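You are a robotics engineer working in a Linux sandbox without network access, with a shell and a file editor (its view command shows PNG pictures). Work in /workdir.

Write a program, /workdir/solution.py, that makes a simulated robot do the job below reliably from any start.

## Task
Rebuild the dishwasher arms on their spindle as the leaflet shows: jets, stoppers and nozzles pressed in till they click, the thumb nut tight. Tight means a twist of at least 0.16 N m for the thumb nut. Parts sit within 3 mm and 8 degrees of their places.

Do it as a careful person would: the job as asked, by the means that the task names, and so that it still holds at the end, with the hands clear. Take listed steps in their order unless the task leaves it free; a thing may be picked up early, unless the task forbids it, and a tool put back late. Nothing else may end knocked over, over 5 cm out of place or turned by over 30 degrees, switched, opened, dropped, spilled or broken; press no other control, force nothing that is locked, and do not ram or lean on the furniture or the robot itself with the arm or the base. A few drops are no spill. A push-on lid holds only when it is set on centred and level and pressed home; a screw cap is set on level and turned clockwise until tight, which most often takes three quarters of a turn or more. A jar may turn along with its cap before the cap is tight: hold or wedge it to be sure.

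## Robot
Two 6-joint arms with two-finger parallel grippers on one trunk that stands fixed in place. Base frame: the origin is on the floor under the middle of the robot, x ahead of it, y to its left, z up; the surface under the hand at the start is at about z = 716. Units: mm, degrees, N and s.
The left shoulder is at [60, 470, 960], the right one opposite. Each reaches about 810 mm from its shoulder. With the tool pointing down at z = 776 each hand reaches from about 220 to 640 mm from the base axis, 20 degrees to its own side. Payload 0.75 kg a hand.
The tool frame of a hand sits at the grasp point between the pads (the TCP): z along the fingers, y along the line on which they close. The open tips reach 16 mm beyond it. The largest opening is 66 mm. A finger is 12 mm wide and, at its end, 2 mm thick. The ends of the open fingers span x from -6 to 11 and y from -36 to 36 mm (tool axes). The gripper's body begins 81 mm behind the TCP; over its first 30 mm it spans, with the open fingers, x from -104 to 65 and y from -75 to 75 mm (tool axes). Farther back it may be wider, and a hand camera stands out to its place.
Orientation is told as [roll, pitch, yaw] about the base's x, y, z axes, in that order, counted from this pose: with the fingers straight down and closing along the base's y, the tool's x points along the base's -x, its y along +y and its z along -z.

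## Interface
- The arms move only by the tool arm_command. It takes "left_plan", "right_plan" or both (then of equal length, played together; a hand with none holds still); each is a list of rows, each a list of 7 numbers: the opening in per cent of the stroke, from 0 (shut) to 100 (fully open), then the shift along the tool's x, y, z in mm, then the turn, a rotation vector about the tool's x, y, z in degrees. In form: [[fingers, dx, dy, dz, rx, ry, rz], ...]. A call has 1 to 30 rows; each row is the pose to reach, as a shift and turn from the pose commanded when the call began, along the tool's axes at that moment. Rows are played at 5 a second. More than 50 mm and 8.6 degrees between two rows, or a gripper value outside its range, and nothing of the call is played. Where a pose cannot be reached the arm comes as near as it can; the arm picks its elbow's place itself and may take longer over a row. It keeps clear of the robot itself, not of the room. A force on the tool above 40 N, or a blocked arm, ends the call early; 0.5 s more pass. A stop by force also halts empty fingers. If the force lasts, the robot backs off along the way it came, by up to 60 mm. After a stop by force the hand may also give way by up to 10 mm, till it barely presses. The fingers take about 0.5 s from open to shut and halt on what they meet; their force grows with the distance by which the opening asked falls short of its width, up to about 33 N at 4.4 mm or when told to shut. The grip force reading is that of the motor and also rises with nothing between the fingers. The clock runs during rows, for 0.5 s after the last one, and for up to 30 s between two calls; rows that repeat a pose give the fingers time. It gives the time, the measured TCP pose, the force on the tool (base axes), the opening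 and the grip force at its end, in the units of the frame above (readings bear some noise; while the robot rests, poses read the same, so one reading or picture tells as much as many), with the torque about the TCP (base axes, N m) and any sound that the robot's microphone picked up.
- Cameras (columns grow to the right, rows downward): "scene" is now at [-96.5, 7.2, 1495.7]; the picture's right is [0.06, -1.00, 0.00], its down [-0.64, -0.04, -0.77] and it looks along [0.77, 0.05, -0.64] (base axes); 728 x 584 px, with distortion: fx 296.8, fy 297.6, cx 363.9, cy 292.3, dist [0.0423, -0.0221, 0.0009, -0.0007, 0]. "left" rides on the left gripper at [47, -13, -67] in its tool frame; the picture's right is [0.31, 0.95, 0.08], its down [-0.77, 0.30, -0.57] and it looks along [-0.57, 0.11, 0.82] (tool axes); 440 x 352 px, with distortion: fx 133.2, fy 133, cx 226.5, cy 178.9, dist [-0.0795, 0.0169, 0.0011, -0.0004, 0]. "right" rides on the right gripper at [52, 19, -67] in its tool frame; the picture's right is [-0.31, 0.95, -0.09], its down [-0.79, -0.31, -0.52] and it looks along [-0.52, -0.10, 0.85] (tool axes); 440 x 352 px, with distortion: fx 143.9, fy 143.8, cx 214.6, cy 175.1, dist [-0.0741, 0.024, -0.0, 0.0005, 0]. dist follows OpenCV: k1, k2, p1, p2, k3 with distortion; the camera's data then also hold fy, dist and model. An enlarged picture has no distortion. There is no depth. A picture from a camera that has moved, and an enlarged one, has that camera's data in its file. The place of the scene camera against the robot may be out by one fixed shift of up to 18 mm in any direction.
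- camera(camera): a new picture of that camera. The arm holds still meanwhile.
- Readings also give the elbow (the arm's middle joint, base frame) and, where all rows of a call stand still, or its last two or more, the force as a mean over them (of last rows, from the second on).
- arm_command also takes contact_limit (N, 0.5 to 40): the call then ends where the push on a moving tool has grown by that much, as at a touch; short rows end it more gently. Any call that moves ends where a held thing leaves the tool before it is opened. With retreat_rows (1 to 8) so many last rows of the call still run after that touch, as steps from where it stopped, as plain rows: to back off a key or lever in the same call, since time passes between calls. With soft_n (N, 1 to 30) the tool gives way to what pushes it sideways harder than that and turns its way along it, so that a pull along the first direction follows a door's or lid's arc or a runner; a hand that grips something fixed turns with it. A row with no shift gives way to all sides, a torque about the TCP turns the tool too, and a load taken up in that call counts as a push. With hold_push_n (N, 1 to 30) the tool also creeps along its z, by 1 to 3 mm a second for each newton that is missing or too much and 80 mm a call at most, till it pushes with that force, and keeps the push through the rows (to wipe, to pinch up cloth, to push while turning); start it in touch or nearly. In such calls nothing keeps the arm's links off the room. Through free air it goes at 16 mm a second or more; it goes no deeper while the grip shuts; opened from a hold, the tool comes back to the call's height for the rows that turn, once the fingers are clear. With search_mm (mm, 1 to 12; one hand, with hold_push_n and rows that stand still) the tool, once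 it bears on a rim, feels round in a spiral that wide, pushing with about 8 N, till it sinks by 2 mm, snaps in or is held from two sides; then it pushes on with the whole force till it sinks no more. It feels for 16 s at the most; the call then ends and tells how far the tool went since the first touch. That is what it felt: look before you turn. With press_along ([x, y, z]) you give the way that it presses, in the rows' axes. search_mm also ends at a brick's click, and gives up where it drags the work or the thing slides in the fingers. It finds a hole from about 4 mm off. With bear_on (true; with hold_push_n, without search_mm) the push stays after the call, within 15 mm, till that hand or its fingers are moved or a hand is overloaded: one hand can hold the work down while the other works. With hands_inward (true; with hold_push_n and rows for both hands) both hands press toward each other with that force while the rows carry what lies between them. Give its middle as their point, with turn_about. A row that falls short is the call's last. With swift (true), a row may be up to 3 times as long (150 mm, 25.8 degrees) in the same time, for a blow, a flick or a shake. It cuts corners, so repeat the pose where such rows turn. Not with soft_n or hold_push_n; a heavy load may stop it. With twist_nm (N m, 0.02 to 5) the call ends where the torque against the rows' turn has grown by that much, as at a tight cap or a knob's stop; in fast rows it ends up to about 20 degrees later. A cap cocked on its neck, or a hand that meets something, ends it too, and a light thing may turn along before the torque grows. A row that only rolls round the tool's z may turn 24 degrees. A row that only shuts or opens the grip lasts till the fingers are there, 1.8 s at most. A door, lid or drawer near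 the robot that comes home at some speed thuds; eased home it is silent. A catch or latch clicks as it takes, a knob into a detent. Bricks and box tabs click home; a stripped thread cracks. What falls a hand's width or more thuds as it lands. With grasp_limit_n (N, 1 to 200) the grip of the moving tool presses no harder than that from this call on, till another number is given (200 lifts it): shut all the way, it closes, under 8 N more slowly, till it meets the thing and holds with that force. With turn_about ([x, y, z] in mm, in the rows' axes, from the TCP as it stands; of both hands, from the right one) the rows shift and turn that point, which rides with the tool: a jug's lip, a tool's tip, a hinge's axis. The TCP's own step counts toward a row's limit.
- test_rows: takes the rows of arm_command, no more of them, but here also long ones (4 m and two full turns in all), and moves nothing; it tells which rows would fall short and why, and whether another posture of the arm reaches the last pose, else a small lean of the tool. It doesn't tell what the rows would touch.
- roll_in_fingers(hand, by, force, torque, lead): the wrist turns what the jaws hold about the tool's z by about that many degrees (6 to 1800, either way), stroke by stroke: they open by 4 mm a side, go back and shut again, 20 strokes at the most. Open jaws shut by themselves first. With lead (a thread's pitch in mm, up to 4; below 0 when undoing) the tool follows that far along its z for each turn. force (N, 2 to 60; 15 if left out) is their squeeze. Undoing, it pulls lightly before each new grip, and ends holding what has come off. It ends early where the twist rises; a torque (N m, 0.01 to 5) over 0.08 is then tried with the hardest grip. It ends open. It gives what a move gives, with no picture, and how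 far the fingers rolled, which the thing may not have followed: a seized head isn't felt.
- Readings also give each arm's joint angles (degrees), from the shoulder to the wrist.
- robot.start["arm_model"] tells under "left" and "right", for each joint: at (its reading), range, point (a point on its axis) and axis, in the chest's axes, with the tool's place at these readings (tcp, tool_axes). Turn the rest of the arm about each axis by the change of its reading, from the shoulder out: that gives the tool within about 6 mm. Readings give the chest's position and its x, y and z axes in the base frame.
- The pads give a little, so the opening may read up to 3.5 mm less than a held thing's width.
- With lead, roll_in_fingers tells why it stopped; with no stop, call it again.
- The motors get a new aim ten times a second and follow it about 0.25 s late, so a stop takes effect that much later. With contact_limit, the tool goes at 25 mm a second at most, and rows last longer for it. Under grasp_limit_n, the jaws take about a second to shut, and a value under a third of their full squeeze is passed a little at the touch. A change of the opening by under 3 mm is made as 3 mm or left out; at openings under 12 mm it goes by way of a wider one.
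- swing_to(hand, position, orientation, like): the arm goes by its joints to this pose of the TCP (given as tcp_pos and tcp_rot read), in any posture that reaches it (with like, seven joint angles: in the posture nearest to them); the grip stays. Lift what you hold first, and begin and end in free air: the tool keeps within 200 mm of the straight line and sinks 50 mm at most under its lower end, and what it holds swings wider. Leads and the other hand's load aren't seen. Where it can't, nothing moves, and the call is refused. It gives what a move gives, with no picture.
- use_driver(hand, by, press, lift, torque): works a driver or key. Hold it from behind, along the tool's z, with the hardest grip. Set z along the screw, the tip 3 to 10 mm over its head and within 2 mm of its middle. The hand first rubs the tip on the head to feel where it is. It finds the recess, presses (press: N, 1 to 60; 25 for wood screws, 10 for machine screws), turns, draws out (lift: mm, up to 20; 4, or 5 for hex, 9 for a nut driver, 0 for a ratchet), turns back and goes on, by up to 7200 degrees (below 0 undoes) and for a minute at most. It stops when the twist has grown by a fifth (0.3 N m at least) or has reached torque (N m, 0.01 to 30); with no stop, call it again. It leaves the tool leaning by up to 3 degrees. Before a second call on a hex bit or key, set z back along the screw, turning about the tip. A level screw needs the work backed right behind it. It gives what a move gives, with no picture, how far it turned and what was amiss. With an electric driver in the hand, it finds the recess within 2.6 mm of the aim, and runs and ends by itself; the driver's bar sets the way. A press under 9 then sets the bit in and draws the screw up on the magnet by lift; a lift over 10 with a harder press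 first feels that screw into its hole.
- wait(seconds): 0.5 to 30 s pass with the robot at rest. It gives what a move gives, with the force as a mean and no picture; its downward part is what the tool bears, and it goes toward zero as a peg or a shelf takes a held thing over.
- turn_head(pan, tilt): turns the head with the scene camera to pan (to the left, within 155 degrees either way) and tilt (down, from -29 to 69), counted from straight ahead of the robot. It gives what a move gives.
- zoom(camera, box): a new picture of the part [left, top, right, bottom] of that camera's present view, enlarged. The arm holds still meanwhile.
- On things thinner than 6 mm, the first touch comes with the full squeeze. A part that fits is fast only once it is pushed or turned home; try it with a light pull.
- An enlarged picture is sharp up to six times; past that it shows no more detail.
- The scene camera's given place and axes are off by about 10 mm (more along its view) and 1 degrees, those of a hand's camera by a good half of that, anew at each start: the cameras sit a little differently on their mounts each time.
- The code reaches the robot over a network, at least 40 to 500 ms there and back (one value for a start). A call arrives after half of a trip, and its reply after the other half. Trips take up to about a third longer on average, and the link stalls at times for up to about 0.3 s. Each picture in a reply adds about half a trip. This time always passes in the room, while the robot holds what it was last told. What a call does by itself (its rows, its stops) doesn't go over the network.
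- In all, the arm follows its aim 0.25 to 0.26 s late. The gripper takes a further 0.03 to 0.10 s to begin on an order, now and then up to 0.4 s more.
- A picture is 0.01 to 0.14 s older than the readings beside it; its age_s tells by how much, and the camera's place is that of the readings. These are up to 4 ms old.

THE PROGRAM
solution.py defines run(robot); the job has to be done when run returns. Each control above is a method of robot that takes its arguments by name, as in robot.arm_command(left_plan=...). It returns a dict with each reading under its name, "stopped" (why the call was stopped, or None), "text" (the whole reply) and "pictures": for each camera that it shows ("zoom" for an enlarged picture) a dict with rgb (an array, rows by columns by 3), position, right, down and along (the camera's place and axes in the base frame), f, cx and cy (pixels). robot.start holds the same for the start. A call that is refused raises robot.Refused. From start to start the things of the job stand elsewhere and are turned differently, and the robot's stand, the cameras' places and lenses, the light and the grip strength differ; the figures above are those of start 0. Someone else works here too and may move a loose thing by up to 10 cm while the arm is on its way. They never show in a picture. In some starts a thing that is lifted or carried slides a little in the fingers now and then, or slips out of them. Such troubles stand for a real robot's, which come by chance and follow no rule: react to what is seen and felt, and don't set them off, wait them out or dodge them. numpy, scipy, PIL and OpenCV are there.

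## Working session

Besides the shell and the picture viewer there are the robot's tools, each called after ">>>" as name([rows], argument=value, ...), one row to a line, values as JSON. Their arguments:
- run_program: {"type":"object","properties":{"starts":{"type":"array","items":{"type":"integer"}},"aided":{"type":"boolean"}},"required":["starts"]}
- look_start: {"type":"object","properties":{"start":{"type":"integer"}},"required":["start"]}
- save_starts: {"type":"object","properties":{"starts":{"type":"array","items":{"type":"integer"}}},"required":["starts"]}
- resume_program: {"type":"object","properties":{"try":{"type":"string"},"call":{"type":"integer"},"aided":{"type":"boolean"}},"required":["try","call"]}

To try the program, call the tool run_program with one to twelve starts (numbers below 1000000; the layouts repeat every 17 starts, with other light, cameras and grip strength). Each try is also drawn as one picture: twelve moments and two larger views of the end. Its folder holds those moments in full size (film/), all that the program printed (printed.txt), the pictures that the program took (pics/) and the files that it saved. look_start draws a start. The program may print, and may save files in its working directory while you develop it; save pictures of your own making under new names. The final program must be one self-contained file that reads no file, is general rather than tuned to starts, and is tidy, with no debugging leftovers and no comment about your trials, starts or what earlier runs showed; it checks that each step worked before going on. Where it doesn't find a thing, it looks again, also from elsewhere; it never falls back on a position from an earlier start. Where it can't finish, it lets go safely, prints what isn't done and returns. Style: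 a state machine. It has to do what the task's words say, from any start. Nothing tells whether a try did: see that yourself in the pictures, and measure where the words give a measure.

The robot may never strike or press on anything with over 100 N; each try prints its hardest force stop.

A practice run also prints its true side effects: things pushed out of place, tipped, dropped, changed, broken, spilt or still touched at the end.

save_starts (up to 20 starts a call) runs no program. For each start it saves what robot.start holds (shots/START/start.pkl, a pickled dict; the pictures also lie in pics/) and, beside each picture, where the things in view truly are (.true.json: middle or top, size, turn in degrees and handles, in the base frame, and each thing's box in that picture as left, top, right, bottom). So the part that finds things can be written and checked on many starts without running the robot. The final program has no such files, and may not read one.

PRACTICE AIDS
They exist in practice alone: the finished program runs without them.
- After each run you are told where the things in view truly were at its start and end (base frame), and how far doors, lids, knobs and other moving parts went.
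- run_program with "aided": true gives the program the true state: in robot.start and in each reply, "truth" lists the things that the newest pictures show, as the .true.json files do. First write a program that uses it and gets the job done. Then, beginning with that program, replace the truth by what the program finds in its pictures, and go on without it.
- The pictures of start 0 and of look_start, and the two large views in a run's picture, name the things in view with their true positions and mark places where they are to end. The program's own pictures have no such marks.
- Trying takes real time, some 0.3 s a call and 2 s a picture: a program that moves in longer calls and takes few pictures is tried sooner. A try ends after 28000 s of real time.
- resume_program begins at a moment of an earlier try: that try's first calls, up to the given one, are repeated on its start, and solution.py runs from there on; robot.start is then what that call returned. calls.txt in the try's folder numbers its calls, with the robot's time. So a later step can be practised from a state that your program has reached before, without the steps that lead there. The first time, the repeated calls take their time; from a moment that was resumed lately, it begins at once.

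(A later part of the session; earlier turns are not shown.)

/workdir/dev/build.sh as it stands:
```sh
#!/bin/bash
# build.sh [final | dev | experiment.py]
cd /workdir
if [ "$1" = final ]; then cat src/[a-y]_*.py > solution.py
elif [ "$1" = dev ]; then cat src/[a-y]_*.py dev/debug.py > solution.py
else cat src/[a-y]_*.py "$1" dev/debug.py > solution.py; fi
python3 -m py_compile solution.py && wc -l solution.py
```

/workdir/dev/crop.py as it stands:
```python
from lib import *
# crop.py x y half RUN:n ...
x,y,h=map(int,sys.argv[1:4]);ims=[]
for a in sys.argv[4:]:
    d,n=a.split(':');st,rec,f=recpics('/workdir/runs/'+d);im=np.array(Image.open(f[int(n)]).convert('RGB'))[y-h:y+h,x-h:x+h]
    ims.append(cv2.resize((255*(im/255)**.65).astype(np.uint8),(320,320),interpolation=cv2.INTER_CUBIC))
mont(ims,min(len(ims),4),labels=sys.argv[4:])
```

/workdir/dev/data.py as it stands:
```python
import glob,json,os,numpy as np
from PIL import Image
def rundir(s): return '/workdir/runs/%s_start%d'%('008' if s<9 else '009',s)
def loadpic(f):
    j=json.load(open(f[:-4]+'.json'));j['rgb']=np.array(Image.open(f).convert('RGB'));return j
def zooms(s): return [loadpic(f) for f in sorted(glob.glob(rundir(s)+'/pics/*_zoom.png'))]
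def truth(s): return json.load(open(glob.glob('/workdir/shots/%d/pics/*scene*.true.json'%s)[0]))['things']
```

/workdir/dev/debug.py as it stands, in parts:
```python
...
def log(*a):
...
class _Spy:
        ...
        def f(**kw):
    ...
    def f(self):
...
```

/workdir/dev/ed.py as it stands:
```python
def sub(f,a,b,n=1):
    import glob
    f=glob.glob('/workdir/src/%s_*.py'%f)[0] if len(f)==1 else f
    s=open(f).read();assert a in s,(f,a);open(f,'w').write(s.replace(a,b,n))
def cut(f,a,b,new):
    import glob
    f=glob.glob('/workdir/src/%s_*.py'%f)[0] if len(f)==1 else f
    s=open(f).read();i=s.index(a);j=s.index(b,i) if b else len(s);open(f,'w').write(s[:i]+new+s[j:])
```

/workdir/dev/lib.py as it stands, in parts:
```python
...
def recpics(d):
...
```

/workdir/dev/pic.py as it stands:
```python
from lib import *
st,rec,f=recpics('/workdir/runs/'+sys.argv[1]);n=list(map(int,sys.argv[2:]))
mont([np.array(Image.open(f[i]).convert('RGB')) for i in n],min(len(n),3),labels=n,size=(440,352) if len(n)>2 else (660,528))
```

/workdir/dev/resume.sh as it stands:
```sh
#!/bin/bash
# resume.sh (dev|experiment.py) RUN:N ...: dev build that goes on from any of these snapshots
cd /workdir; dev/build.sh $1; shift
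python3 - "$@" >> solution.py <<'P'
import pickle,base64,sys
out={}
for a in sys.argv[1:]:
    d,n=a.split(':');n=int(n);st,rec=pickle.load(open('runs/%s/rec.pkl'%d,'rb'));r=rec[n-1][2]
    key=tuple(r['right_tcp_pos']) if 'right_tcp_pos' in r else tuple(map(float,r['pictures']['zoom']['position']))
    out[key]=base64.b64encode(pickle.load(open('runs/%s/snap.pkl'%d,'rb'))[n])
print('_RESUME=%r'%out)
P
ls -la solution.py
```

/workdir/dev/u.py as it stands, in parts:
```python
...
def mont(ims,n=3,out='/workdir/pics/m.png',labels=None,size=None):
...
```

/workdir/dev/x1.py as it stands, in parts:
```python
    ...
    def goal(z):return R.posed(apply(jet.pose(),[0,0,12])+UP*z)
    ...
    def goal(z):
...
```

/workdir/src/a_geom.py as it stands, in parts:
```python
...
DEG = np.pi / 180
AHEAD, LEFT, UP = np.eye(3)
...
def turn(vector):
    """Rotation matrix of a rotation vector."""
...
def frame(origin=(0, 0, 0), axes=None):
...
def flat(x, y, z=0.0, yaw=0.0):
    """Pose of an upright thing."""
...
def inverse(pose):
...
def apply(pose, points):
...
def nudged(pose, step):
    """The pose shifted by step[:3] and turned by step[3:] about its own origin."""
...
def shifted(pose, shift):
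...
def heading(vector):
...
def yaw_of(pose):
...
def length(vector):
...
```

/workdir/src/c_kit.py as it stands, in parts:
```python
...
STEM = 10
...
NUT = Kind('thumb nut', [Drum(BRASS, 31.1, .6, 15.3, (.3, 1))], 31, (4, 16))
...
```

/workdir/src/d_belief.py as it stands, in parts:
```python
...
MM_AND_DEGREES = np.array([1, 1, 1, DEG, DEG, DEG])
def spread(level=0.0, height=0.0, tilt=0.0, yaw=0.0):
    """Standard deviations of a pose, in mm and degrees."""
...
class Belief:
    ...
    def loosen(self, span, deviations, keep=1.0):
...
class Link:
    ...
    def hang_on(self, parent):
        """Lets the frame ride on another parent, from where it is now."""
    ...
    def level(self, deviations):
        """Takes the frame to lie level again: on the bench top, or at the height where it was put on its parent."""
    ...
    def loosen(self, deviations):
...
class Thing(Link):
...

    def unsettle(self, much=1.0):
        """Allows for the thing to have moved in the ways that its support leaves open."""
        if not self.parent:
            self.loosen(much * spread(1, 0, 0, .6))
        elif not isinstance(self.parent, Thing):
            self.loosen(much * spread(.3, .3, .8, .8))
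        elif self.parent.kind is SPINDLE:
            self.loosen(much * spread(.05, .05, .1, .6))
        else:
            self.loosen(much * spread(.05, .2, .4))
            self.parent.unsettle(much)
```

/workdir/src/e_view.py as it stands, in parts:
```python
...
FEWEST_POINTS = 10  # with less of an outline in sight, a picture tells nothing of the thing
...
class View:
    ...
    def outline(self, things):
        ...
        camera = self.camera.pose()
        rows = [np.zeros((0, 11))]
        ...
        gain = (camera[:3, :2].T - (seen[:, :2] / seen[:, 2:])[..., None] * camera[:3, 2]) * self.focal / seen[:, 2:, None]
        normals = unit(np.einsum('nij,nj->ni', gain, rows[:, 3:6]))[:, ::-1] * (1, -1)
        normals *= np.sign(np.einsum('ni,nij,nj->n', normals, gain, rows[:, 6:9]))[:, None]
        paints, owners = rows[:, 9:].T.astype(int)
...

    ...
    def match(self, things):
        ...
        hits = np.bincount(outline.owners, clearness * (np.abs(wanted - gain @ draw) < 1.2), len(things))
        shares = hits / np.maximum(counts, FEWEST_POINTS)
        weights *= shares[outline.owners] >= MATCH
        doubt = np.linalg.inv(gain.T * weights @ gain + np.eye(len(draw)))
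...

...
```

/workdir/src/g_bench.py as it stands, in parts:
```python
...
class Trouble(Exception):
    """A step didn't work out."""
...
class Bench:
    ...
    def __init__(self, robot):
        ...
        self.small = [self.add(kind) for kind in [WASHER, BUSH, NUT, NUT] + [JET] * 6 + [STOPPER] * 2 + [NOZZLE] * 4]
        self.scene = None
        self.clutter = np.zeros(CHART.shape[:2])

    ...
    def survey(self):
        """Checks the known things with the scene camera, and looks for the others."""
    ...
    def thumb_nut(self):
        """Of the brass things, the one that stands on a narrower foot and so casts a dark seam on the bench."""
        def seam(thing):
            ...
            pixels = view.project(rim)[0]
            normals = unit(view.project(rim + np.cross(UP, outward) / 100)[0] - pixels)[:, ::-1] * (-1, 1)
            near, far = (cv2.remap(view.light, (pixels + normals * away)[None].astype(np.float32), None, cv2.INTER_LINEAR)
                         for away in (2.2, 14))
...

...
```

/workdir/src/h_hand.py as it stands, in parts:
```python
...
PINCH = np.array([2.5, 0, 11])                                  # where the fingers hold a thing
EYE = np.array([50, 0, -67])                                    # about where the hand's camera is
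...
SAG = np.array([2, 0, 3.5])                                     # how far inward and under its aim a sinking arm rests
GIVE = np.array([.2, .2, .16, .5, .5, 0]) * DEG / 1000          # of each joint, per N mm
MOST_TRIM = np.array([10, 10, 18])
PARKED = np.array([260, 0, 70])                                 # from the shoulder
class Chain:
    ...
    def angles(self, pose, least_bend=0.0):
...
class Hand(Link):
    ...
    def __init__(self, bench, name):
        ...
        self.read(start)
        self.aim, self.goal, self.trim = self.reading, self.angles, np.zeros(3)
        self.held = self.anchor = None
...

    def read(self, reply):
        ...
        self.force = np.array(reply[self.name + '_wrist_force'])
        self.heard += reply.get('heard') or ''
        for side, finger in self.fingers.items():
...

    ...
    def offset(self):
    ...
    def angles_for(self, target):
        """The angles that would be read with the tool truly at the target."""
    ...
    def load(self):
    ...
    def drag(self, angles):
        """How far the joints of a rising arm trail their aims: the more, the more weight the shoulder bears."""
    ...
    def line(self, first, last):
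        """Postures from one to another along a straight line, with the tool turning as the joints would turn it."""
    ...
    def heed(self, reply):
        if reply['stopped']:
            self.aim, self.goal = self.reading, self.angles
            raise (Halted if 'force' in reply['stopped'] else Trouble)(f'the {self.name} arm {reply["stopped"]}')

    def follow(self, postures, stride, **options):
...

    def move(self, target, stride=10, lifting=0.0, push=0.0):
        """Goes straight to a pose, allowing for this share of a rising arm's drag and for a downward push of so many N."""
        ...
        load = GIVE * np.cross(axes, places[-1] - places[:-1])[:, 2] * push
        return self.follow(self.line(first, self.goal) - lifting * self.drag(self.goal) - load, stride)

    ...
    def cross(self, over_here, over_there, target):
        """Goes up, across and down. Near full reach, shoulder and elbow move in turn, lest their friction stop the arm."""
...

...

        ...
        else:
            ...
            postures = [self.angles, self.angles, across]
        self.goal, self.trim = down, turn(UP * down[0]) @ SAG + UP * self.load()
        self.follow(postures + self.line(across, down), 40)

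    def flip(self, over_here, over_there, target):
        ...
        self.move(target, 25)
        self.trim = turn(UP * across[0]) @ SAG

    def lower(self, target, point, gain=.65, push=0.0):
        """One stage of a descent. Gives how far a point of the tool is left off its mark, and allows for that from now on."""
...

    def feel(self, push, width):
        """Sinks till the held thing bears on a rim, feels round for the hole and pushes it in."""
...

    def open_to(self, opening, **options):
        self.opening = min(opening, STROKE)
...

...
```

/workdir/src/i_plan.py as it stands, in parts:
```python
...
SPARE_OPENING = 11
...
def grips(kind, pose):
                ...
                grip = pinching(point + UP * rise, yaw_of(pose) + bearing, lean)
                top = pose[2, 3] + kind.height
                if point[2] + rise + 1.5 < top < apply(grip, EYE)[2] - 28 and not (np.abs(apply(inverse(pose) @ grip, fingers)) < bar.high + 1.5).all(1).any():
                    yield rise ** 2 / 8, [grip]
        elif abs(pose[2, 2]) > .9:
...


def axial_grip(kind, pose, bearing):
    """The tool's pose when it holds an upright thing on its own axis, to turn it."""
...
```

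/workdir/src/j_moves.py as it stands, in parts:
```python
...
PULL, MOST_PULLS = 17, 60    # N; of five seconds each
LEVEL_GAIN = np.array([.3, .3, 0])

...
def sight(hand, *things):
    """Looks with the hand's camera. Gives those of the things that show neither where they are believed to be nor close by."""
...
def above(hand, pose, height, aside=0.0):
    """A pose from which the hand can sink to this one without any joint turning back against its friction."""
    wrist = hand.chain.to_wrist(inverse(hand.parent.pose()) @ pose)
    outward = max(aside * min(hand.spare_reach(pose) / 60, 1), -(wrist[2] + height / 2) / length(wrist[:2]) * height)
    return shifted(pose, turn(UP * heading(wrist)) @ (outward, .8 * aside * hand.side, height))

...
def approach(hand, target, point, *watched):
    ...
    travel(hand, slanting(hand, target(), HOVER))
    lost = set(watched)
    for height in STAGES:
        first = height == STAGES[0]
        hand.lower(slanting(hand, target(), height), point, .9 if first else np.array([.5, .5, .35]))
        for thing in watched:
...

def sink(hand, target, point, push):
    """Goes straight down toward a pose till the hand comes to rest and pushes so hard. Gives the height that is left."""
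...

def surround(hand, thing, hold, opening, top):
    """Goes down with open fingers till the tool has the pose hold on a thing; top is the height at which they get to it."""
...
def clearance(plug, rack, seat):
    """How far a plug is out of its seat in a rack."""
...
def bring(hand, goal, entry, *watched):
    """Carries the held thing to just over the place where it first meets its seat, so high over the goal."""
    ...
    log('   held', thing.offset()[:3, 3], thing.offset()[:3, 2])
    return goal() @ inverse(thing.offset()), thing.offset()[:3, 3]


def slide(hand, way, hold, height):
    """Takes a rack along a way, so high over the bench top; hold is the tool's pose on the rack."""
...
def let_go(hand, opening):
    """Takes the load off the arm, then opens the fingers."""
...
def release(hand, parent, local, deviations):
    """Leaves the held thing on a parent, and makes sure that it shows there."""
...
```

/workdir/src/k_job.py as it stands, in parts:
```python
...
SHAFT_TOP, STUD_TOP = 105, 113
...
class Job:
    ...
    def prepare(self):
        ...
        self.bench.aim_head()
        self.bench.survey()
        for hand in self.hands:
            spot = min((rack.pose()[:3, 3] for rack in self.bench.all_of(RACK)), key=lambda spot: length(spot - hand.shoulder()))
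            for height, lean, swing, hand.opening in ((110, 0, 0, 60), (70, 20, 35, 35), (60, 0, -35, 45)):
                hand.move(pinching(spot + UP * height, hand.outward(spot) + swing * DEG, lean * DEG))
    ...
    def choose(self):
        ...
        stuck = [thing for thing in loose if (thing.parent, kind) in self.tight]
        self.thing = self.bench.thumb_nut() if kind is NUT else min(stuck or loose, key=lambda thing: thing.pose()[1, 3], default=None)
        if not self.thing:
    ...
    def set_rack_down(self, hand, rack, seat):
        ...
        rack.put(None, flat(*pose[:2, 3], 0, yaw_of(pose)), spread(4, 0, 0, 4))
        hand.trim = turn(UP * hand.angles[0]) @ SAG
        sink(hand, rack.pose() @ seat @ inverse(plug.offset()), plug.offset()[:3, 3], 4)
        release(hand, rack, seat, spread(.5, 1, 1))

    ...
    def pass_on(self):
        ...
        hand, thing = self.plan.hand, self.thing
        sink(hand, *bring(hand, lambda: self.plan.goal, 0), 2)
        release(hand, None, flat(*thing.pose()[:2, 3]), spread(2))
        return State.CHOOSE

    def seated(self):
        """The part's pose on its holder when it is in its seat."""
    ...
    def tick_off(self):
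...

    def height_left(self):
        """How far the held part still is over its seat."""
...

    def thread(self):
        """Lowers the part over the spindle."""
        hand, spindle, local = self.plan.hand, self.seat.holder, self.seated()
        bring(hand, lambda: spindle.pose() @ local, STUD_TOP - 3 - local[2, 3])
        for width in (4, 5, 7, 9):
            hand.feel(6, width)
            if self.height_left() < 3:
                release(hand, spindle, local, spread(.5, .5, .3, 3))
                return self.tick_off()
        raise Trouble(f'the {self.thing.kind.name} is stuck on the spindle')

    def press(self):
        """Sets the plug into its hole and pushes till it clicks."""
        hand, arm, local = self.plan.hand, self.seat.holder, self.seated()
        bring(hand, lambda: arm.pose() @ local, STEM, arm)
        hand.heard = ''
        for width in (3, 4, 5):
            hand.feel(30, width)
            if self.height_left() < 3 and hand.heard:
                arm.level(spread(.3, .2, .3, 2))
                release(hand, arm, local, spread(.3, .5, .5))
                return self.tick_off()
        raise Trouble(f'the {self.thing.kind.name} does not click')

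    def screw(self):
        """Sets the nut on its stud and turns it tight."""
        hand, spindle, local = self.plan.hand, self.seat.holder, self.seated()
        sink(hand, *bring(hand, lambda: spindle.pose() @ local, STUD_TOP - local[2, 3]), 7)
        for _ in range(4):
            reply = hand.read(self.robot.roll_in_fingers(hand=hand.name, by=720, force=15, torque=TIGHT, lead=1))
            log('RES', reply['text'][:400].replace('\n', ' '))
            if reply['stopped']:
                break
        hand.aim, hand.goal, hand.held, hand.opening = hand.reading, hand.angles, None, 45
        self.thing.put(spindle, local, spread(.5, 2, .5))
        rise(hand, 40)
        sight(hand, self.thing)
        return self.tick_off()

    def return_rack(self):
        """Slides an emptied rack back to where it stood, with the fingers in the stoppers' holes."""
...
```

```bash
cd /workdir && python3 - <<'E'
import pickle
st,rec=pickle.load(open('runs/043_start16/rec.pkl','rb'))
for i in (229,247,288,290,292,386,459,460,481,487):
    n,k,r=rec[i-1];print(i,n,r.get('left_tcp_pos'),r.get('left_wrist_force'),str(r['stopped'])[17:])
st,rec=pickle.load(open('runs/043_start1/rec.pkl','rb'))
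for i in (118,119,702):
    n,k,r=rec[i-1];print(i,n,r.get('left_tcp_pos'),r.get('left_wrist_force'),str(r['stopped']))
for s,I in((1,[702]),(3,[398,399,400,401])):
  st,rec=pickle.load(open('runs/043_start%d/rec.pkl'%s,'rb'))
  for i,(n,k,r) in enumerate(rec):
    if n[:4]=='roll':print(s,i+1,r['time_s'],r['right_tcp_pos'],r['right_tcp_rot'],[l for l in r['text'].split('\n') if not l.startswith(('left','right','chest','head','time'))])
E
dev/sm 043_start3 'seam\|PLAN thumb\|RELAY' | tail -7;dev/sm 043_start1 'seam\|PLAN thumb\|RELAY' | tail -11; cd dev; python3 crop.py 364 292 110 043_start1:592 043_start1:593 043_start3:366 043_start3:367
```

```text
229 arm_command [335.5, -60.9, 764.7] [-0.6, -0.4, 4.1] 
247 arm_command [335.5, -60.8, 764.4] [3.2, -7.0, 19.8] 
288 arm_command [336.2, -59.7, 763.2] [3.3, -5.8, 18.1] 
290 arm_command [336.6, -59.4, 763.3] [-1.8, 3.5, 1.8]  (right hand): it sank and bears again, or is held from two sides; the commanded pose is now the measured one
292 arm_command [336.6, -59.4, 763.4] [-0.8, 3.2, 2.1] 
386 arm_command [337.6, -59.3, 764.4] [-0.8, 1.0, -0.2]  (right hand): it sank and bears again, or is held from two sides; the commanded pose is now the measured one
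459 arm_command [339.2, -58.8, 765.3] [-0.2, 0.9, 0.1] 
460 arm_command [338.7, -58.9, 765.1] [-0.7, 1.4, -1.0] (right hand): the force on the tool changed by as much as was asked; the commanded pose now lies on the row's line, as far along as the tool got
481 arm_command [332.2, -62.4, 765.3] [-0.1, 2.4, -1.0]  (right hand): it sank and bears again, or is held from two sides; the commanded pose is now the measured one
487 arm_command [332.2, -62.5, 765.3] [-1.8, 1.1, -1.0] 
118 arm_command [320.2, 475.0, 1031.9] [-3.3, -0.9, -3.5] None
119 arm_command [320.2, 474.9, 1031.9] [-2.4, -0.9, -2.9] stopped in row 7 (right hand): the force on the tool passed its limit at 40 N (the readings are from after the stop); the commanded pose is now the measured one
702 roll_in_fingers [315.2, 476.5, 1032.0] [-4.0, -0.4, -5.0] the force on the tool changed by as much as was asked; the commanded pose is now the measured one
1 702 1064.6 [466.6, -95.6, 858.1] [1.4, -1.8, -118.6] ['stops so far: 2, the hardest at 40 N', 'stopped: the force on the tool changed by as much as was asked; the commanded pose is now the measured one', 'fingers rolled: 152.0', 'strokes: 4']
3 398 704.1 [411.8, -97.9, 815.9] [-2.9, 0.8, -131.0] ['stops so far: 1, the hardest at 40 N', 'fingers rolled: 153.0', 'strokes: 5']
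3 399 771.3 [411.2, -99.1, 794.1] [-4.6, -3.1, -132.1] ['stops so far: 1, the hardest at 40 N', 'fingers rolled: 3.0', 'strokes: 3']
3 400 798.2 [414.2, -97.6, 792.0] [-5.5, -2.8, -133.0] ['stops so far: 1, the hardest at 40 N', 'stopped: the force on the tool changed by as much as was asked; the commanded pose is now the measured one', 'fingers rolled: 0.0', 'strokes: 0']
3 567 1083.3 [409.8, -99.2, 857.5] [-5.7, -2.6, -132.1] ['stops so far: 1, the hardest at 40 N', 'fingers rolled: 153.0', 'strokes: 5', 'stopped: the arm has no room for the strokes']
[494] seam [404.2 -76.2] 52
[495] seam [518.2 335.3] 20
[495] PLAN thumb nut (0 0 103) inf None
[495] RELAY 0 3 left 0 [290 22.]
[531] seam [403.0 -74.6] 52
[532] seam [293.1 15.4] 31
[532] PLAN thumb nut (0 0 103) 3 ('right' 0)
[631] seam [291.0 -2.3] 22
[631] PLAN thumb nut (0 0 103) inf None
[631] RELAY 0.5 5.6 left 10 [358 -2.]
[667] seam [359.1 -5.8] 28
[668] seam [291 -2.7] 25
[668] PLAN thumb nut (0 0 103) 3.1 ('right' 0)
043_start13
[27] RELAY 15.2 0.1 left 35 [290 -22.]
043_start16
[27] RELAY 5.3 0.3 left 25 [290 0.]
[493] RELAY 0 1.6 left 0 [290 -6.]
```

View /workdir/pics/m.png

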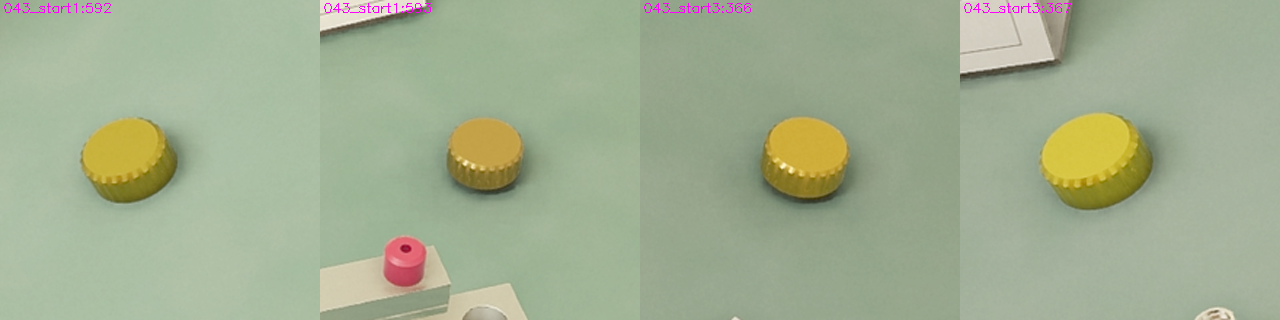

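```bash
cd /workdir && dev/lg 043_start1 694 707 ' see' | cut -c1-110;  dev/lg 043_start3 390 398 ' see' | cut -c1-110; cd dev; python3 pic.py 043_start1 684 698 704;  cp ../pics/m.png ../pics/m1.png;python3 pic.py 043_start3 382 394 569; python3 -c "
from PIL import Image;import numpy as np
a=[np.array(Image.open('/workdir/pics/%s.png'%n)) for n in('m1','m')];w=max(x.shape[1] for x in a)
Image.fromarray(np.vstack([np.pad(x,((0,0),(0,w-x.shape[1]),(0,0))) for x in a])).save('/workdir/pics/m.png')"
```

```text
[694] r 1 [0 1 2 6] -> [469.3 -95.7 856.4] F [19 18 -1] w 31.1 {'stops so far': '2 the hardest at 40 N'}
[695] stage 9 [0.1 -0.1 -2.3]
[696] r 1 [0 1 1 5] -> [467.2 -95.0 851.7] F [18 17 -1] w 31.1 {'stops so far': '2 the hardest at 40 N'}
[697] stage 3 [-0.4 0.7 -1.1]
[697] held [-2.54 -0.24 17.84] [-0.02 -0.01 -1.]
[698] r 1 [0 1 0 4] -> [467.6 -95.5 850.5] F [20 19 2] w 31.1 {'stops so far': '2 the hardest at 40 N'}
[698] sink 9 [0.4 0. 10.5] 1.9
[699] r 1 [0 0 0 3] -> [467.6 -95.5 850.5] F [18 17 3] w 31.1 {'stops so far': '2 the hardest at 40 N'}
[699] sink 6 [0.5 0. 10.5] 2.7
[700] r 1 [0 0 0 3] -> [467.6 -95.5 850.4] F [16 16 6] w 30.8 {'stops so far': '2 the hardest at 40 N'}
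[700] sink 3 [0.6 0.1 10.4] 5.8
[701] r 1 [0 0 0 3] -> [467.7 -95.5 850.4] F [14 12 8] w 30.8 {'stops so far': '2 the hardest at 40 N'}
[701] sink 0 [0.7 0.1 10.4] 8.0
[702] roll r {'by': 720.0 'force': 15.0 'torque': 0.3 'lead': 1.0} -> [466.6 -95.6 858.1] F [5 6 0] w 65.8 the
[702] RES time_s: 1064.6 left_tcp_pos: [315.2 476.5 1032.0] left_tcp_rot: [1.0 -0.3 1.3] left_wrist_force: [-4
[703] r 6 [68 2 3 -74] -> [467.6 -95.3 914.4] F [0 -1 -7] w 44.8 {'stops so far': '2 the hardest at 40 N'}
[704] STATE choose 1066.5 real 1207
[705] r 8 [68 -20 -3 -79] -> [454.2 -108.7 994.7] F [1 1 -8] w 44.8 {'stops so far': '2 the hardest at 40 N'}
[706] r 20 [68 -245 39 -5] -> [368.7 -339.4 1005.4] F [13 7 1] w 44.8 {'stops so far': '2 the hardest at 40 N'
[707] r 9 [68 -58 -129 -24] -> [317.1 -474.0 1037.1] F [5 1 6] w 44.8 {'stops so far': '2 the hardest at 40 N'
[390] stage 17 [-0.4 0.6 -6.7]
[391] r 1 [0 2 1 6] -> [408.3 -100.3 857.1] F [11 10 2] w 30.8 {'stops so far': '1 the hardest at 40 N'}
[392] stage 9 [-0. 0.4 -4.4]
[393] r 1 [0 2 0 4] -> [406.1 -101.4 853.2] F [9 10 -3] w 31.1 {'stops so far': '1 the hardest at 40 N'}
[394] stage 3 [-0.1 0.3 -1.6]
[394] held [-3.39 -0.61 21.75] [-0.03 0.02 -1.]
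[395] r 1 [0 1 0 4] -> [406.3 -101.3 853.0] F [13 13 8] w 30.6 {'stops so far': '1 the hardest at 40 N'}
[395] sink 8 [0.5 0.7 11.] 8.2
[396] r 1 [0 0 0 3] -> [406.3 -101.4 853.0] F [11 12 9] w 30.6 {'stops so far': '1 the hardest at 40 N'}
[396] sink 5 [0.6 0.6 11.] 9.4
[397] r 1 [0 0 0 3] -> [406.3 -101.4 852.9] F [9 9 12] w 30.6 {'stops so far': '1 the hardest at 40 N'}
[397] sink 2 [0.6 0.7 10.9] 12.2
[398] roll r {'by': 720.0 'force': 15.0 'torque': 0.3 'lead': 1.0} -> [411.8 -97.9 815.9] F [2 2 4] w 65.8 {'s
[398] RES time_s: 704.1 left_tcp_pos: [323.3 463.9 1037.0] left_tcp_rot: [-0.3 -1.9 0.6] left_wrist_force: [-4Traceback (most recent call last):
  File "/workdir/dev/pic.py", line 3, in <module>
    mont([np.array(Image.open(f[i]).convert('RGB')) for i in n],min(len(n),3),labels=n,size=(440,352) if len(n)>2 else (660,528))
                              ~^^^
KeyError: 684
```

```bash
cd /workdir/dev; cat > pic.py <<'E'
from lib import *
# pic.py RUN n n ... [RUN n ...]: the latest zoom at or before each call
ims=[];lab=[]
for a in sys.argv[1:]:
    if '_' in a:st,rec,f=recpics('/workdir/runs/'+a);continue
    n=max(i for i in f if i<=int(a));ims.append(np.array(Image.open(f[n]).convert('RGB')));lab.append(n)
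mont(ims,min(len(ims),3),labels=lab,size=(440,352) if len(ims)>2 else (660,528))
E
python3 pic.py 043_start1 685 697 704 043_start3 381 394 569
```

```text
(no output)
```

View /workdir/pics/m.png

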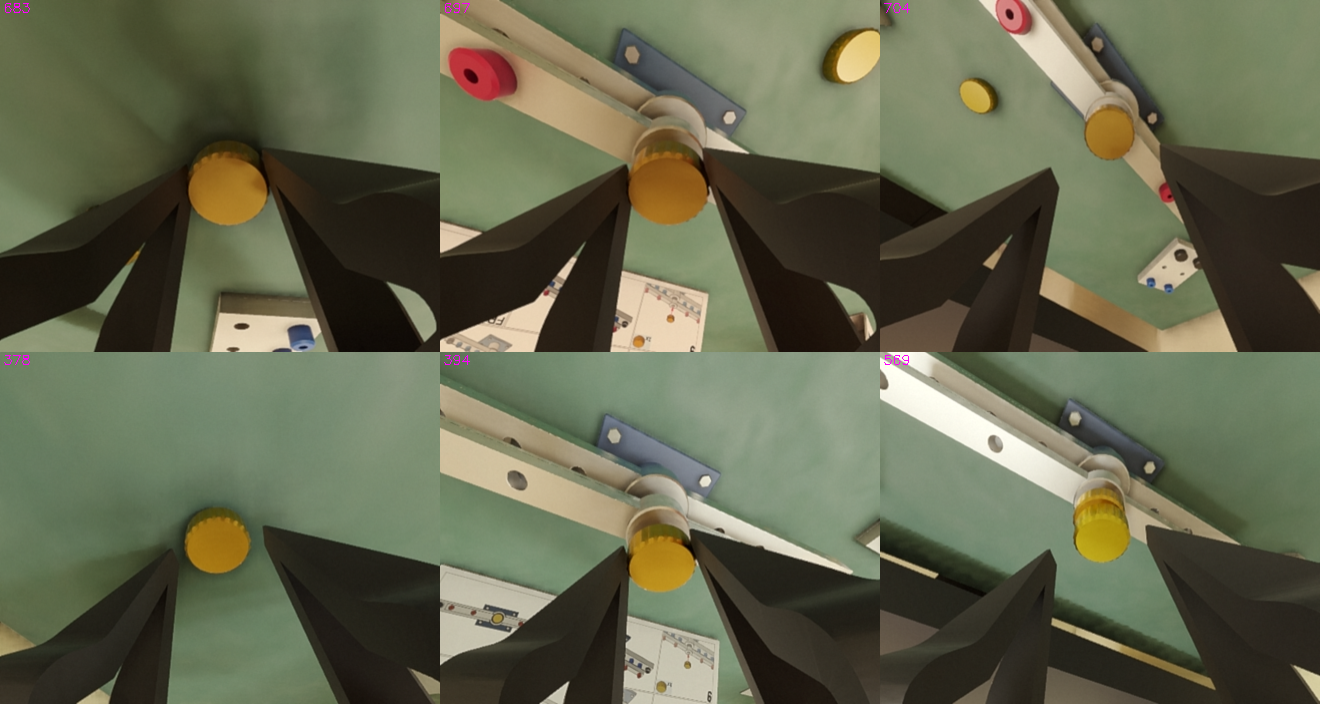

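```bash
cd /workdir && grep -h "held \[" runs/043_start1/log.txt | tail -4; python3 - <<'E'
import sys;sys.path.insert(0,'dev')
from ed import *
cut('h',"    def feel(self","    def open_to(self","")
sub('h',"MOST_TRIM = np.array([10, 10, 18])","MOST_TRIM = np.array([10, 10, 18, 2, 2, 2]) * MM_AND_DEGREES")
sub('h',"self.reading, self.angles, np.zeros(3)","self.reading, self.angles, np.zeros(6)")
sub('h',"""        self.goal, self.trim = down, turn(UP * down[0]) @ SAG + UP * self.load()
        self.follow(postures + self.line(across, down), 40)
""","""        self.goal = down
        self.follow(postures + self.line(across, down), 40)
""")
sub('h',"""        self.trim = turn(UP * across[0]) @ SAG
""","")
cut('h',"    def lower(self","    def open_to(self",'''    def reset_trim(self):
        self.trim = np.r_[turn(UP * self.angles[0]) @ SAG + UP * self.load(), 0, 0, 0]

    def lower(self, target, point, gain, by_wrist=True, push=0.0, **options):
        """One stage of a descent. Gives how far a point of the tool is left off its mark, and allows for that from now on.

        Small sideways misses are best made up for by the wrist, which has the least friction.
        """
        self.move(nudged(target, self.trim), push=push, **options)
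        miss = apply(self.pose(), point) - apply(target, point)
        shift = -np.dot(gain, miss)
        swivel = by_wrist * np.cross(target[:3, 2], shift * (1, 1, 0)) / self.chain.hand
        self.trim = np.clip(self.trim + np.r_[shift, swivel], -MOST_TRIM, MOST_TRIM)
        return miss

''')
sub('h',"def move(self, target, stride=10, lifting=0.0, push=0.0):","def move(self, target, stride=10, lifting=0.0, push=0.0, **options):")
sub('h',"self.drag(self.goal) - load, stride)","self.drag(self.goal) - load, stride, **options)")
sub('h',"""            self.aim, self.goal = self.reading, self.angles
            raise""","""            for hand in self.bench.hands:
                hand.read(reply)
                hand.aim, hand.goal = hand.reading, hand.angles
            raise""")
sub('h',"""        self.heard += reply""","""        self.twist = reply[self.name + '_ft_torque'] @ -axes[:, 2]
        self.heard += reply""")
sub('j',"LEVEL_GAIN = np.array([.3, .3, 0])","LEVEL = np.diag([1, 1, 0])")
cut('j',"    outward = max(aside","    return shifted(pose, turn(UP * heading(wrist))","""    arc = -(wrist[2] + height / 2) / length(wrist[:2]) * height
    outward = np.clip(aside, arc, arc + height / 2 * np.tan(hand.angles_for(pose)[2] / 2))
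""")
sub('j',"""    lost = set(watched)
""","""    hand.reset_trim()
    lost = set(watched)
""")
sub('j',".9 if first else np.array([.5, .5, .35]))",".8 if first else np.diag([.5, .5, .35]), not first)")
cut('j',"def sink(","def surround(",'''def centre(hand, goal, rim):
    """Sinks the held thing past a rim, so high over its goal, in small steps: each only when it is well over its place."""
    thing = hand.held
    height = (thing.pose() - goal())[2, 3]
    for _ in range(30):
        hand.lower(shifted(goal(), UP * height) @ inverse(thing.offset()), thing.offset()[:3, 3], .6 * LEVEL)
        sight(hand)
        off = (thing.pose() - goal())[:3, 3] - UP * rim
        log('   centre', round(height - rim, 1), off.round(1))
        if off[2] < -1 or height < rim - 6:
            return
        if length(off[:2]) < .3 + .2 * abs(height - rim):
            height -= max(off[2] / 3, 1.3)


def sink(hand, goal, push):
    """Lowers the held thing toward a pose till it comes to rest and is pushed so hard. Gives the height that is left."""
    target, point, free = goal @ inverse(hand.held.offset()), hand.held.offset()[:3, 3], 3
    top = height = left = (hand.held.pose() - goal)[2, 3]
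    while left > -3 and left - height < 30:
        stride = np.clip(min(top - left, left) / 2, 3, 10)
        height -= stride
        before, left = left, height + hand.lower(shifted(target, UP * height), point, .3 * LEVEL)[2]
        log('   sink', round(height), (apply(hand.pose(), point) - apply(target, point)).round(1), round(hand.force[2] - free, 1))
        if before - left > .7 * stride:
            free = max(hand.force[2], 1)
        elif hand.force[2] - free > push and left - height > push:
            break
    return left


''')
cut('j',"    return goal() @ inverse(thing.offset()), thing","def slide(","\n\n")
sub('k',"""        hand.trim = turn(UP * hand.angles[0]) @ SAG
        sink(hand, rack.pose() @ seat @ inverse(plug.offset()), plug.offset()[:3, 3], 4)
""","""        hand.reset_trim()
        sink(hand, rack.pose() @ seat, 4)
""")
sub('k',"        sink(hand, *bring(hand, lambda: self.plan.goal, 0), 2)\n","        bring(hand, lambda: self.plan.goal, 0)\n        sink(hand, self.plan.goal, 2)\n")
cut('k',"    def height_left(self):","    def return_rack(self):",'''    def thread(self):
        """Lowers the part over the spindle."""
        hand, spindle, local = self.plan.hand, self.seat.holder, self.seated()
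        bring(hand, lambda: spindle.pose() @ local, STUD_TOP - 3 - local[2, 3])
        centre(hand, lambda: spindle.pose() @ local, SHAFT_TOP - local[2, 3])
        if sink(hand, spindle.pose() @ local, 8) > 3:
            raise Trouble(f'the {self.thing.kind.name} is stuck on the spindle')
        release(hand, spindle, local, spread(.5, .5, .3, 3))
        return self.tick_off()

    def press(self):
        """Sets the plug into its hole and pushes till it clicks."""
        hand, plug, arm, local = self.plan.hand, self.thing, self.seat.holder, self.seated()
        bring(hand, lambda: arm.pose() @ local, STEM, arm)
        centre(hand, lambda: arm.pose() @ local, STEM)
        target, point, across = arm.pose() @ local @ inverse(plug.offset()), plug.offset()[:3, 3], arm.pose()[:3, 1]
        hand.heard = ''
        for push in (4, 5, *range(8, 37, 4)):
            target = shifted(target, UP * (apply(hand.pose(), point) - apply(target, point)))
            miss = hand.lower(target, point, np.outer(across, across) / 2, push=push)
            arm.loosen(spread(.1, .1, 1.5, 1.5))
            plug.unsettle()
            sight(hand)
            out = clearance(plug, arm, local)
            log('   push', push, miss.round(1), hand.force, apply(inverse(arm.pose() @ local), plug.pose()[:3, 3]).round(1), (arm.pose()[2, :2] / DEG).round(1), (plug.pose()[2, :2] / DEG).round(1))
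            if hand.heard or push > 4 and out > STEM - 2:
                break
        arm.level(spread(.3, .2, .3, 2))
        log('RES pressed', push, miss.round(1), round(out, 1), hand.heard)
        if not hand.heard:
            raise Trouble(f'the {plug.kind.name} does not click')
        release(hand, arm, local, spread(.3, .5, .5))
        return self.tick_off()

    def screw(self):
        """Sets the nut on its stud and turns it tight."""
        hand, nut, spindle, local = self.plan.hand, self.thing, self.seat.holder, self.seated()
        bring(hand, lambda: spindle.pose() @ local, STUD_TOP - local[2, 3])
        centre(hand, lambda: spindle.pose() @ local, STUD_TOP - local[2, 3])
        for stroke in range(14):
            hold, twists = inverse(nut.offset()), []
            pose = flat(*spindle.pose()[:2, 3], nut.pose()[2, 3], yaw_of(nut.pose()))
            while hand.angles[5] < 125 * DEG and hand.twist < .5:
                pose = flat(*pose[:2, 3], nut.pose()[2, 3], yaw_of(pose) - 28 * DEG)
                miss = hand.lower(pose @ hold, nut.offset()[:3, 3], .3 * LEVEL, push=4)
                twists.append(int(100 * hand.twist))
                log('   twist', round(hand.twist, 2), miss.round(1), round(nut.pose()[2, 3], 1), (hand.chain.angles(hand.aim) - hand.angles) / DEG)
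            nut.unsettle(2)
            sight(hand, nut)
            log('RES stroke', twists, (inverse(spindle.pose()) @ nut.pose())[:3, 2:].T.ravel(), hand.heard)
            if hand.twist >= .5:
                break
            nut.hang_on(spindle)
            let_go(hand, NUT.width + SPARE_OPENING)
            bearing = heading(-hand.pose()[:3, 0]) + hand.angles[5] + 140 * DEG
            for height in (9, 4, 0):
                hand.lower(above(hand, axial_grip(NUT, nut.pose(), bearing), height), PINCH, .5, lifting=height > 5)
                nut.unsettle(5)
                sight(hand, nut)
            hand.open_to(0, grasp_limit_n=15)
            sight(hand, nut)
            nut.hang_on(hand)
            hand.held = nut
            log('RES regrip', nut.offset()[:3, 3])
        release(hand, spindle, frame(UP * nut.pose()[2, 3]), spread(.5, 1, .5))
        return self.tick_off()

''')
sub('g',"[:, ::-1] * (-1, 1)\n            near","[:, ::-1] * (1, -1)\n            near")
sub('g',"        self.scene = None\n","        self.scene = None\n")
sub('k',"""        self.bench.survey()
        for hand in self.hands:
            spot""","""        self.bench.survey()
        self.nut = self.bench.thumb_nut()
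        for hand in self.hands:
            spot""")
sub('k',"self.thing = self.bench.thumb_nut() if kind","self.thing = self.nut if kind")
sub('i',"yield rise ** 2 / 8, [grip]","yield rise ** 2 / 8 + (max(70 - overview, 0) / 15) ** 2, [grip]")
sub('i',"""                top = pose[2, 3] + kind.height
                if point[2] + rise + 1.5 < top < apply(grip, EYE)[2] - 28 and not""","""                depth, overview = ends[1, 2] - point[2] - rise, apply(grip, EYE)[2] - ends[1, 2]
                if depth > 1.5 and overview > 28 and not""")
sub('e',"        shares = hits / np.maximum(counts, FEWEST_POINTS)\n","        shares = hits / np.maximum(counts, FEWEST_POINTS) + [thing.credit() for thing in things]\n")
sub('d',"    def unsettle(self, much=1.0):",'''    def in_hand(self):
        return bool(self.parent) and not isinstance(self.parent, Thing)

    def credit(self):
        """What the fingers feel need not show as well as what has to be found."""
        return .2 * (self.in_hand() and self.kind.width > 0)

    def unsettle(self, much=1.0):''')
sub('d',"elif not isinstance(self.parent, Thing):","elif self.in_hand():")
E
cat > dev/x19.py <<'E'
def _experiment(job):
    for h in job.hands:h.trim=np.zeros(6);h.twist=0
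    job.screw()
E
grep -h "STATE screw" runs/043_start3/log.txt runs/043_start1/log.txt;  dev/resume.sh dev/x19.py 043_start3:$(grep -h -m1 "STATE screw" runs/043_start3/log.txt | sed 's/\[//;s/\].*//')
```

```text
[646]    held [ 3.98 -0.07 20.66] [-0.19 -0.01 -0.98]
[658]    held [ 3.39 -0.06 21.27] [-0.11  0.02 -0.99]
[683]    held [-1.92 -0.12 17.06] [-0.01 -0.01 -1.  ]
[697]    held [-2.54 -0.24 17.84] [-0.02 -0.01 -1.  ]
[383] STATE screw 618.1 real 558
[548] STATE screw 1009.8 real 870
[684] STATE screw 992.6 real 1152
1886 solution.py
-rw-r--r-- 1 agent agent 605813 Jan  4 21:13 solution.py
```

>>> resume_program(try="043_start3", call=383, aided=true)

```text
start 3: the program ran to its end; ended at 714 s after 79 calls; force stops 2, the hardest at 40 N; side effects: arm rinse is still touched; arm nut is still touched; picture: runs/044_start3/film.png
truly, at the start (base frame, mm): thrust washer middle [454.0, 146.0, 721.0], turned -95.0 degrees; wash arm middle [485.0, -97.0, 731.0], turned -98.0 degrees; spacer bush middle [498.0, 132.0, 726.0], turned -100.0 degrees; rinse arm middle [564.0, -71.0, 728.0], turned -87.0 degrees; wash jet middle [391.0, -395.0, 736.0], turned 18.0 degrees; wash jet middle [329.0, -387.0, 735.0], turned -37.0 degrees; wash jet middle [365.0, -360.0, 735.0], turned 51.0 degrees; wash jet middle [253.0, 200.0, 735.0], turned -162.0 degrees; wash jet middle [343.0, 201.0, 735.0], turned -170.0 degrees; wash jet middle [344.0, 157.0, 735.0], turned 165.0 degrees; clean-out stopper middle [401.0, -333.0, 735.0], turned -142.0 degrees; clean-out stopper middle [427.0, -369.0, 735.0], turned -79.0 degrees; rinse nozzle middle [299.0, 156.0, 735.0], turned -39.0 degrees; rinse nozzle middle [298.0, 200.0, 735.0], turned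 -145.0 degrees; rinse nozzle middle [355.0, -422.0, 735.0], turned -76.0 degrees; rinse nozzle middle [254.0, 156.0, 735.0], turned 106.0 degrees
truly, at the end (base frame, mm): thrust washer middle [407.0, -97.0, 756.0], turned -174.0 degrees; wash arm middle [408.0, -98.0, 772.0], turned 91.0 degrees; spacer bush middle [408.0, -97.0, 793.0], turned -180.0 degrees; rinse arm middle [408.0, -97.0, 811.0], turned 150.0 degrees; wash jet middle [391.0, -395.0, 736.0], turned 18.0 degrees; wash jet middle [329.0, -387.0, 735.0], turned -37.0 degrees; wash jet middle [365.0, -360.0, 735.0], turned 51.0 degrees; wash jet middle [253.0, 200.0, 735.0], turned -162.0 degrees; wash jet middle [343.0, 201.0, 735.0], turned -170.0 degrees; wash jet middle [344.0, 157.0, 735.0], turned 165.0 degrees; clean-out stopper middle [401.0, -333.0, 735.0], turned -142.0 degrees; clean-out stopper middle [427.0, -369.0, 735.0], turned -79.0 degrees; rinse nozzle middle [299.0, 156.0, 735.0], turned -39.0 degrees; rinse nozzle middle [298.0, 200.0, 735.0], turned -145.0 degrees; rinse nozzle middle [355.0, -422.0, 735.0], turned -76.0 degrees; rinse nozzle middle [254.0, 156.0, 735.0], turned 106.0 degrees
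topped'] else Trouble)(f'the {self.name} arm {reply["stopped"]}')
<run_path>.Halted: the right arm stopped in row 4 (right hand): the force on the tool passed its limit at 40 N (the readings are from after the stop); the commanded pose is now the measured one
```

```bash
cd /workdir && W=150 dev/lg 044_start3 0 60 ' see\|\] [rl] ' | head -70; dev/sm 044
```

```text
[0] STATE screw 0 real 522
[1] r 13 [0 100 330 -115] -> [419.3 -108.1 916.6] F [-11 -12 -1] w 30.8 {'stops so far': '1 the hardest at 40 N'}
[2] r 2 [0 -1 4 14] -> [419.6 -102.5 904.8] F [5 4 6] w 30.8 {'stops so far': '1 the hardest at 40 N'}
[3] stage 42 [4.3 1.1 10.9]
[4] r 3 [0 5 4 23] -> [412.5 -102.2 876.7] F [7 6 3] w 30.8 {'stops so far': '1 the hardest at 40 N'}
[5] stage 28 [0.8 0.4 -3.6]
[6] r 2 [0 2 2 10] -> [410.7 -102.0 869.9] F [5 4 4] w 30.8 {'stops so far': '1 the hardest at 40 N'}
[7] stage 17 [1.7 0.3 1.]
[8] r 1 [0 2 2 9] -> [408.7 -101.5 862.3] F [4 3 6] w 30.8 {'stops so far': '1 the hardest at 40 N'}
[9] stage 9 [1.4 0.7 1.5]
[10] r 1 [0 2 1 7] -> [406.7 -101.5 855.6] F [4 3 4] w 30.8 {'stops so far': '1 the hardest at 40 N'}
[11] stage 3 [0.2 0.9 0.9]
[11] held [-3.37 -0.57 21.7] [-0.03 0.02 -1.]
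[12] r 1 [0 1 0 -1] -> [406.1 -101.0 854.4] F [3 2 4] w 30.8 {'stops so far': '1 the hardest at 40 N'}
[13] centre 3.9 [0.5 0.9 2.8]
[14] r 1 [0 1 0 1] -> [406.1 -101.6 852.9] F [7 6 4] w 30.6 {'stops so far': '1 the hardest at 40 N'}
[15] centre 2.6 [0.5 0.5 1.4]
[16] r 1 [0 0 0 1] -> [405.9 -101.8 852.9] F [-8 -11 -1] w 30.6 {'stops so far': '1 the hardest at 40 N'}
[17] centre 1.3 [0.3 0.4 1.4]
[18] r 1 [0 0 0 1] -> [405.9 -101.8 852.9] F [-6 -7 0] w 30.6 {'stops so far': '1 the hardest at 40 N'}
[19] centre 0.0 [0.3 0.4 1.4]
[20] r 1 [0 0 0 0] -> [405.9 -101.8 852.9] F [-2 -2 1] w 30.6 {'stops so far': '1 the hardest at 40 N'}
[21] centre 0.0 [0.3 0.4 1.4]
[22] r 1 [0 0 0 0] -> [405.9 -101.8 852.9] F [-1 1 2] w 30.6 {'stops so far': '1 the hardest at 40 N'}
[23] centre 0.0 [0.3 0.5 1.4]
[24] r 1 [0 0 0 0] -> [405.9 -101.8 852.9] F [0 -1 2] w 30.6 {'stops so far': '1 the hardest at 40 N'}
[25] centre 0.0 [0.4 0.5 1.3]
[26] r 1 [0 0 0 0] -> [405.8 -102.0 852.9] F [-5 -6 0] w 30.6 {'stops so far': '1 the hardest at 40 N'}
[27] centre 0.0 [0.3 0.4 1.2]
[28] r 1 [0 0 0 0] -> [405.8 -102.0 852.9] F [3 2 2] w 30.6 {'stops so far': '1 the hardest at 40 N'}
[29] centre 0.0 [0.3 0.3 1.2]
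[30] r 1 [0 0 0 0] -> [405.7 -102.0 853.0] F [-5 -6 -3] w 30.6 {'stops so far': '1 the hardest at 40 N'}
[31] centre 0.0 [0.2 0.3 1.3]
[32] r 1 [0 0 0 0] -> [405.7 -102.0 853.0] F [-6 -6 -2] w 30.6 {'stops so far': '1 the hardest at 40 N'}
[33] centre 0.0 [0.2 0.3 1.3]
[34] r 1 [0 0 0 0] -> [405.7 -102.0 853.0] F [-6 -7 -2] w 30.6 {'stops so far': '1 the hardest at 40 N'}
[35] centre 0.0 [0.2 0.4 1.3]
[36] r 1 [0 0 0 0] -> [405.7 -102.0 853.0] F [2 2 1] w 30.6 {'stops so far': '1 the hardest at 40 N'}
[37] centre 0.0 [0.2 0.3 1.3]
[38] r 1 [0 0 0 0] -> [405.7 -102.0 853.0] F [-7 -8 -2] w 30.6 {'stops so far': '1 the hardest at 40 N'}
[39] centre 0.0 [0.2 0.3 1.4]
[40] r 1 [0 0 0 0] -> [405.7 -102.0 853.0] F [-8 -7 -2] w 30.6 {'stops so far': '1 the hardest at 40 N'}
[41] centre 0.0 [0.2 0.3 1.3]
[42] r 1 [0 0 0 1] -> [405.7 -102.0 853.0] F [-8 -8 -1] w 30.6 {'stops so far': '1 the hardest at 40 N'}
[43] centre -1.3 [0.1 0.1 1.3]
[44] r 1 [0 0 0 1] -> [405.7 -102.0 853.0] F [-6 -7 1] w 30.6 {'stops so far': '1 the hardest at 40 N'}
[45] centre -2.6 [0.1 0.2 1.3]
[46] r 1 [0 0 0 1] -> [405.7 -102.0 853.0] F [-3 -4 4] w 30.6 {'stops so far': '1 the hardest at 40 N'}
[47] centre -3.9 [0.1 0.2 1.3]
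[48] r 1 [0 0 0 1] -> [405.8 -102.0 853.0] F [3 2 6] w 30.6 {'stops so far': '1 the hardest at 40 N'}
[49] centre -5.2 [0.2 0.2 1.3]
[50] r 1 [0 0 0 1] -> [405.8 -102.0 852.9] F [3 3 5] w 30.6 {'stops so far': '1 the hardest at 40 N'}
[51] centre -6.5 [0.2 0.2 1.3]
[52] r 6 [0 1 2 -3] -> [404.5 -100.9 852.9] F [0 -2 2] w 30.6 {'stops so far': '1 the hardest at 40 N'}
[52] twist 0.04 [-0.1 -0.9 -0.7] 113.5 [0.27 1.07 0.16 0.06 1.1 0.65]
[53] r 6 [0 0 2 0] -> [404.0 -99.0 852.9] F [-6 -8 0] w 30.6 {'stops so far': '1 the hardest at 40 N'}
[53] twist 0.11 [-0.6 -1.1 -0.1] 113.4 [0.3 1.01 0.33 0.06 0.69 0.5]
[54] r 6 [0 -1 2 0] -> [404.6 -97.4 852.6] F [-6 -6 2] w 30.6 {'stops so far': '1 the hardest at 40 N'}
[54] twist 0.15 [-0.8 -1.2 -0.3] 113.2 [0.19 1.13 0.04 0.39 0.88 0.56]
[55] r 4 [0 0 2 0] -> [406.2 -95.9 852.4] F [-3 -5 4] w 30.6 {'stops so far': '1 the hardest at 40 N'}
[55] twist 0.1 [-0.8 -0.6 -0.2] 112.9 [0.22 1.17 -0.01 0.24 0.92 0.42]
[56] r 4 [0 0 2 0] -> [408.1 -95.7 852.2] F [0 -1 3] w 30.6 {'stops so far': '1 the hardest at 40 N'}
[56] twist 0.14 [-0.8 -0.6 -0.2] 112.7 [0.18 1.19 -0.06 0.32 0.89 0.63]
[57] RES stroke [3 11 14 10 13] [-0. 0.03 1. 1.3 -0.09 112.57] 
[58] r 3 [0 4 6 -21] -> [408.1 -95.5 852.2] F [1 0 -6] w 30.6 {'stops so far': '1 the hardest at 40 N'}
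[59] r 2 [64 0 0 0] -> [407.9 -95.9 852.2] F [3 4 1] w 41.4 {'stops so far': '1 the hardest at 40 N'}
[60] r 20 [64 0 1 -19] -> [408.6 -94.6 868.0] F [7 8 -5] w 41.4 {'stops so far': '1 the hardest at 40 N'}
044_start3
[57] stroke [3 11 14 10 13] [-0 0.0 1 1.3 -0.0 112.5] 
[69] regrip [1.9 0.0 17.9]
[79] TROUBLE the right arm stopped in row 4 (right hand): the force on the tool passed its limit at 40 N 
 job=_load(_b64.b64decode(_RESUME[min(_RESUME,key=lambda k:min(length(q-k) for q in ks))]));globals().get('_experiment',Job.run)(job)
```

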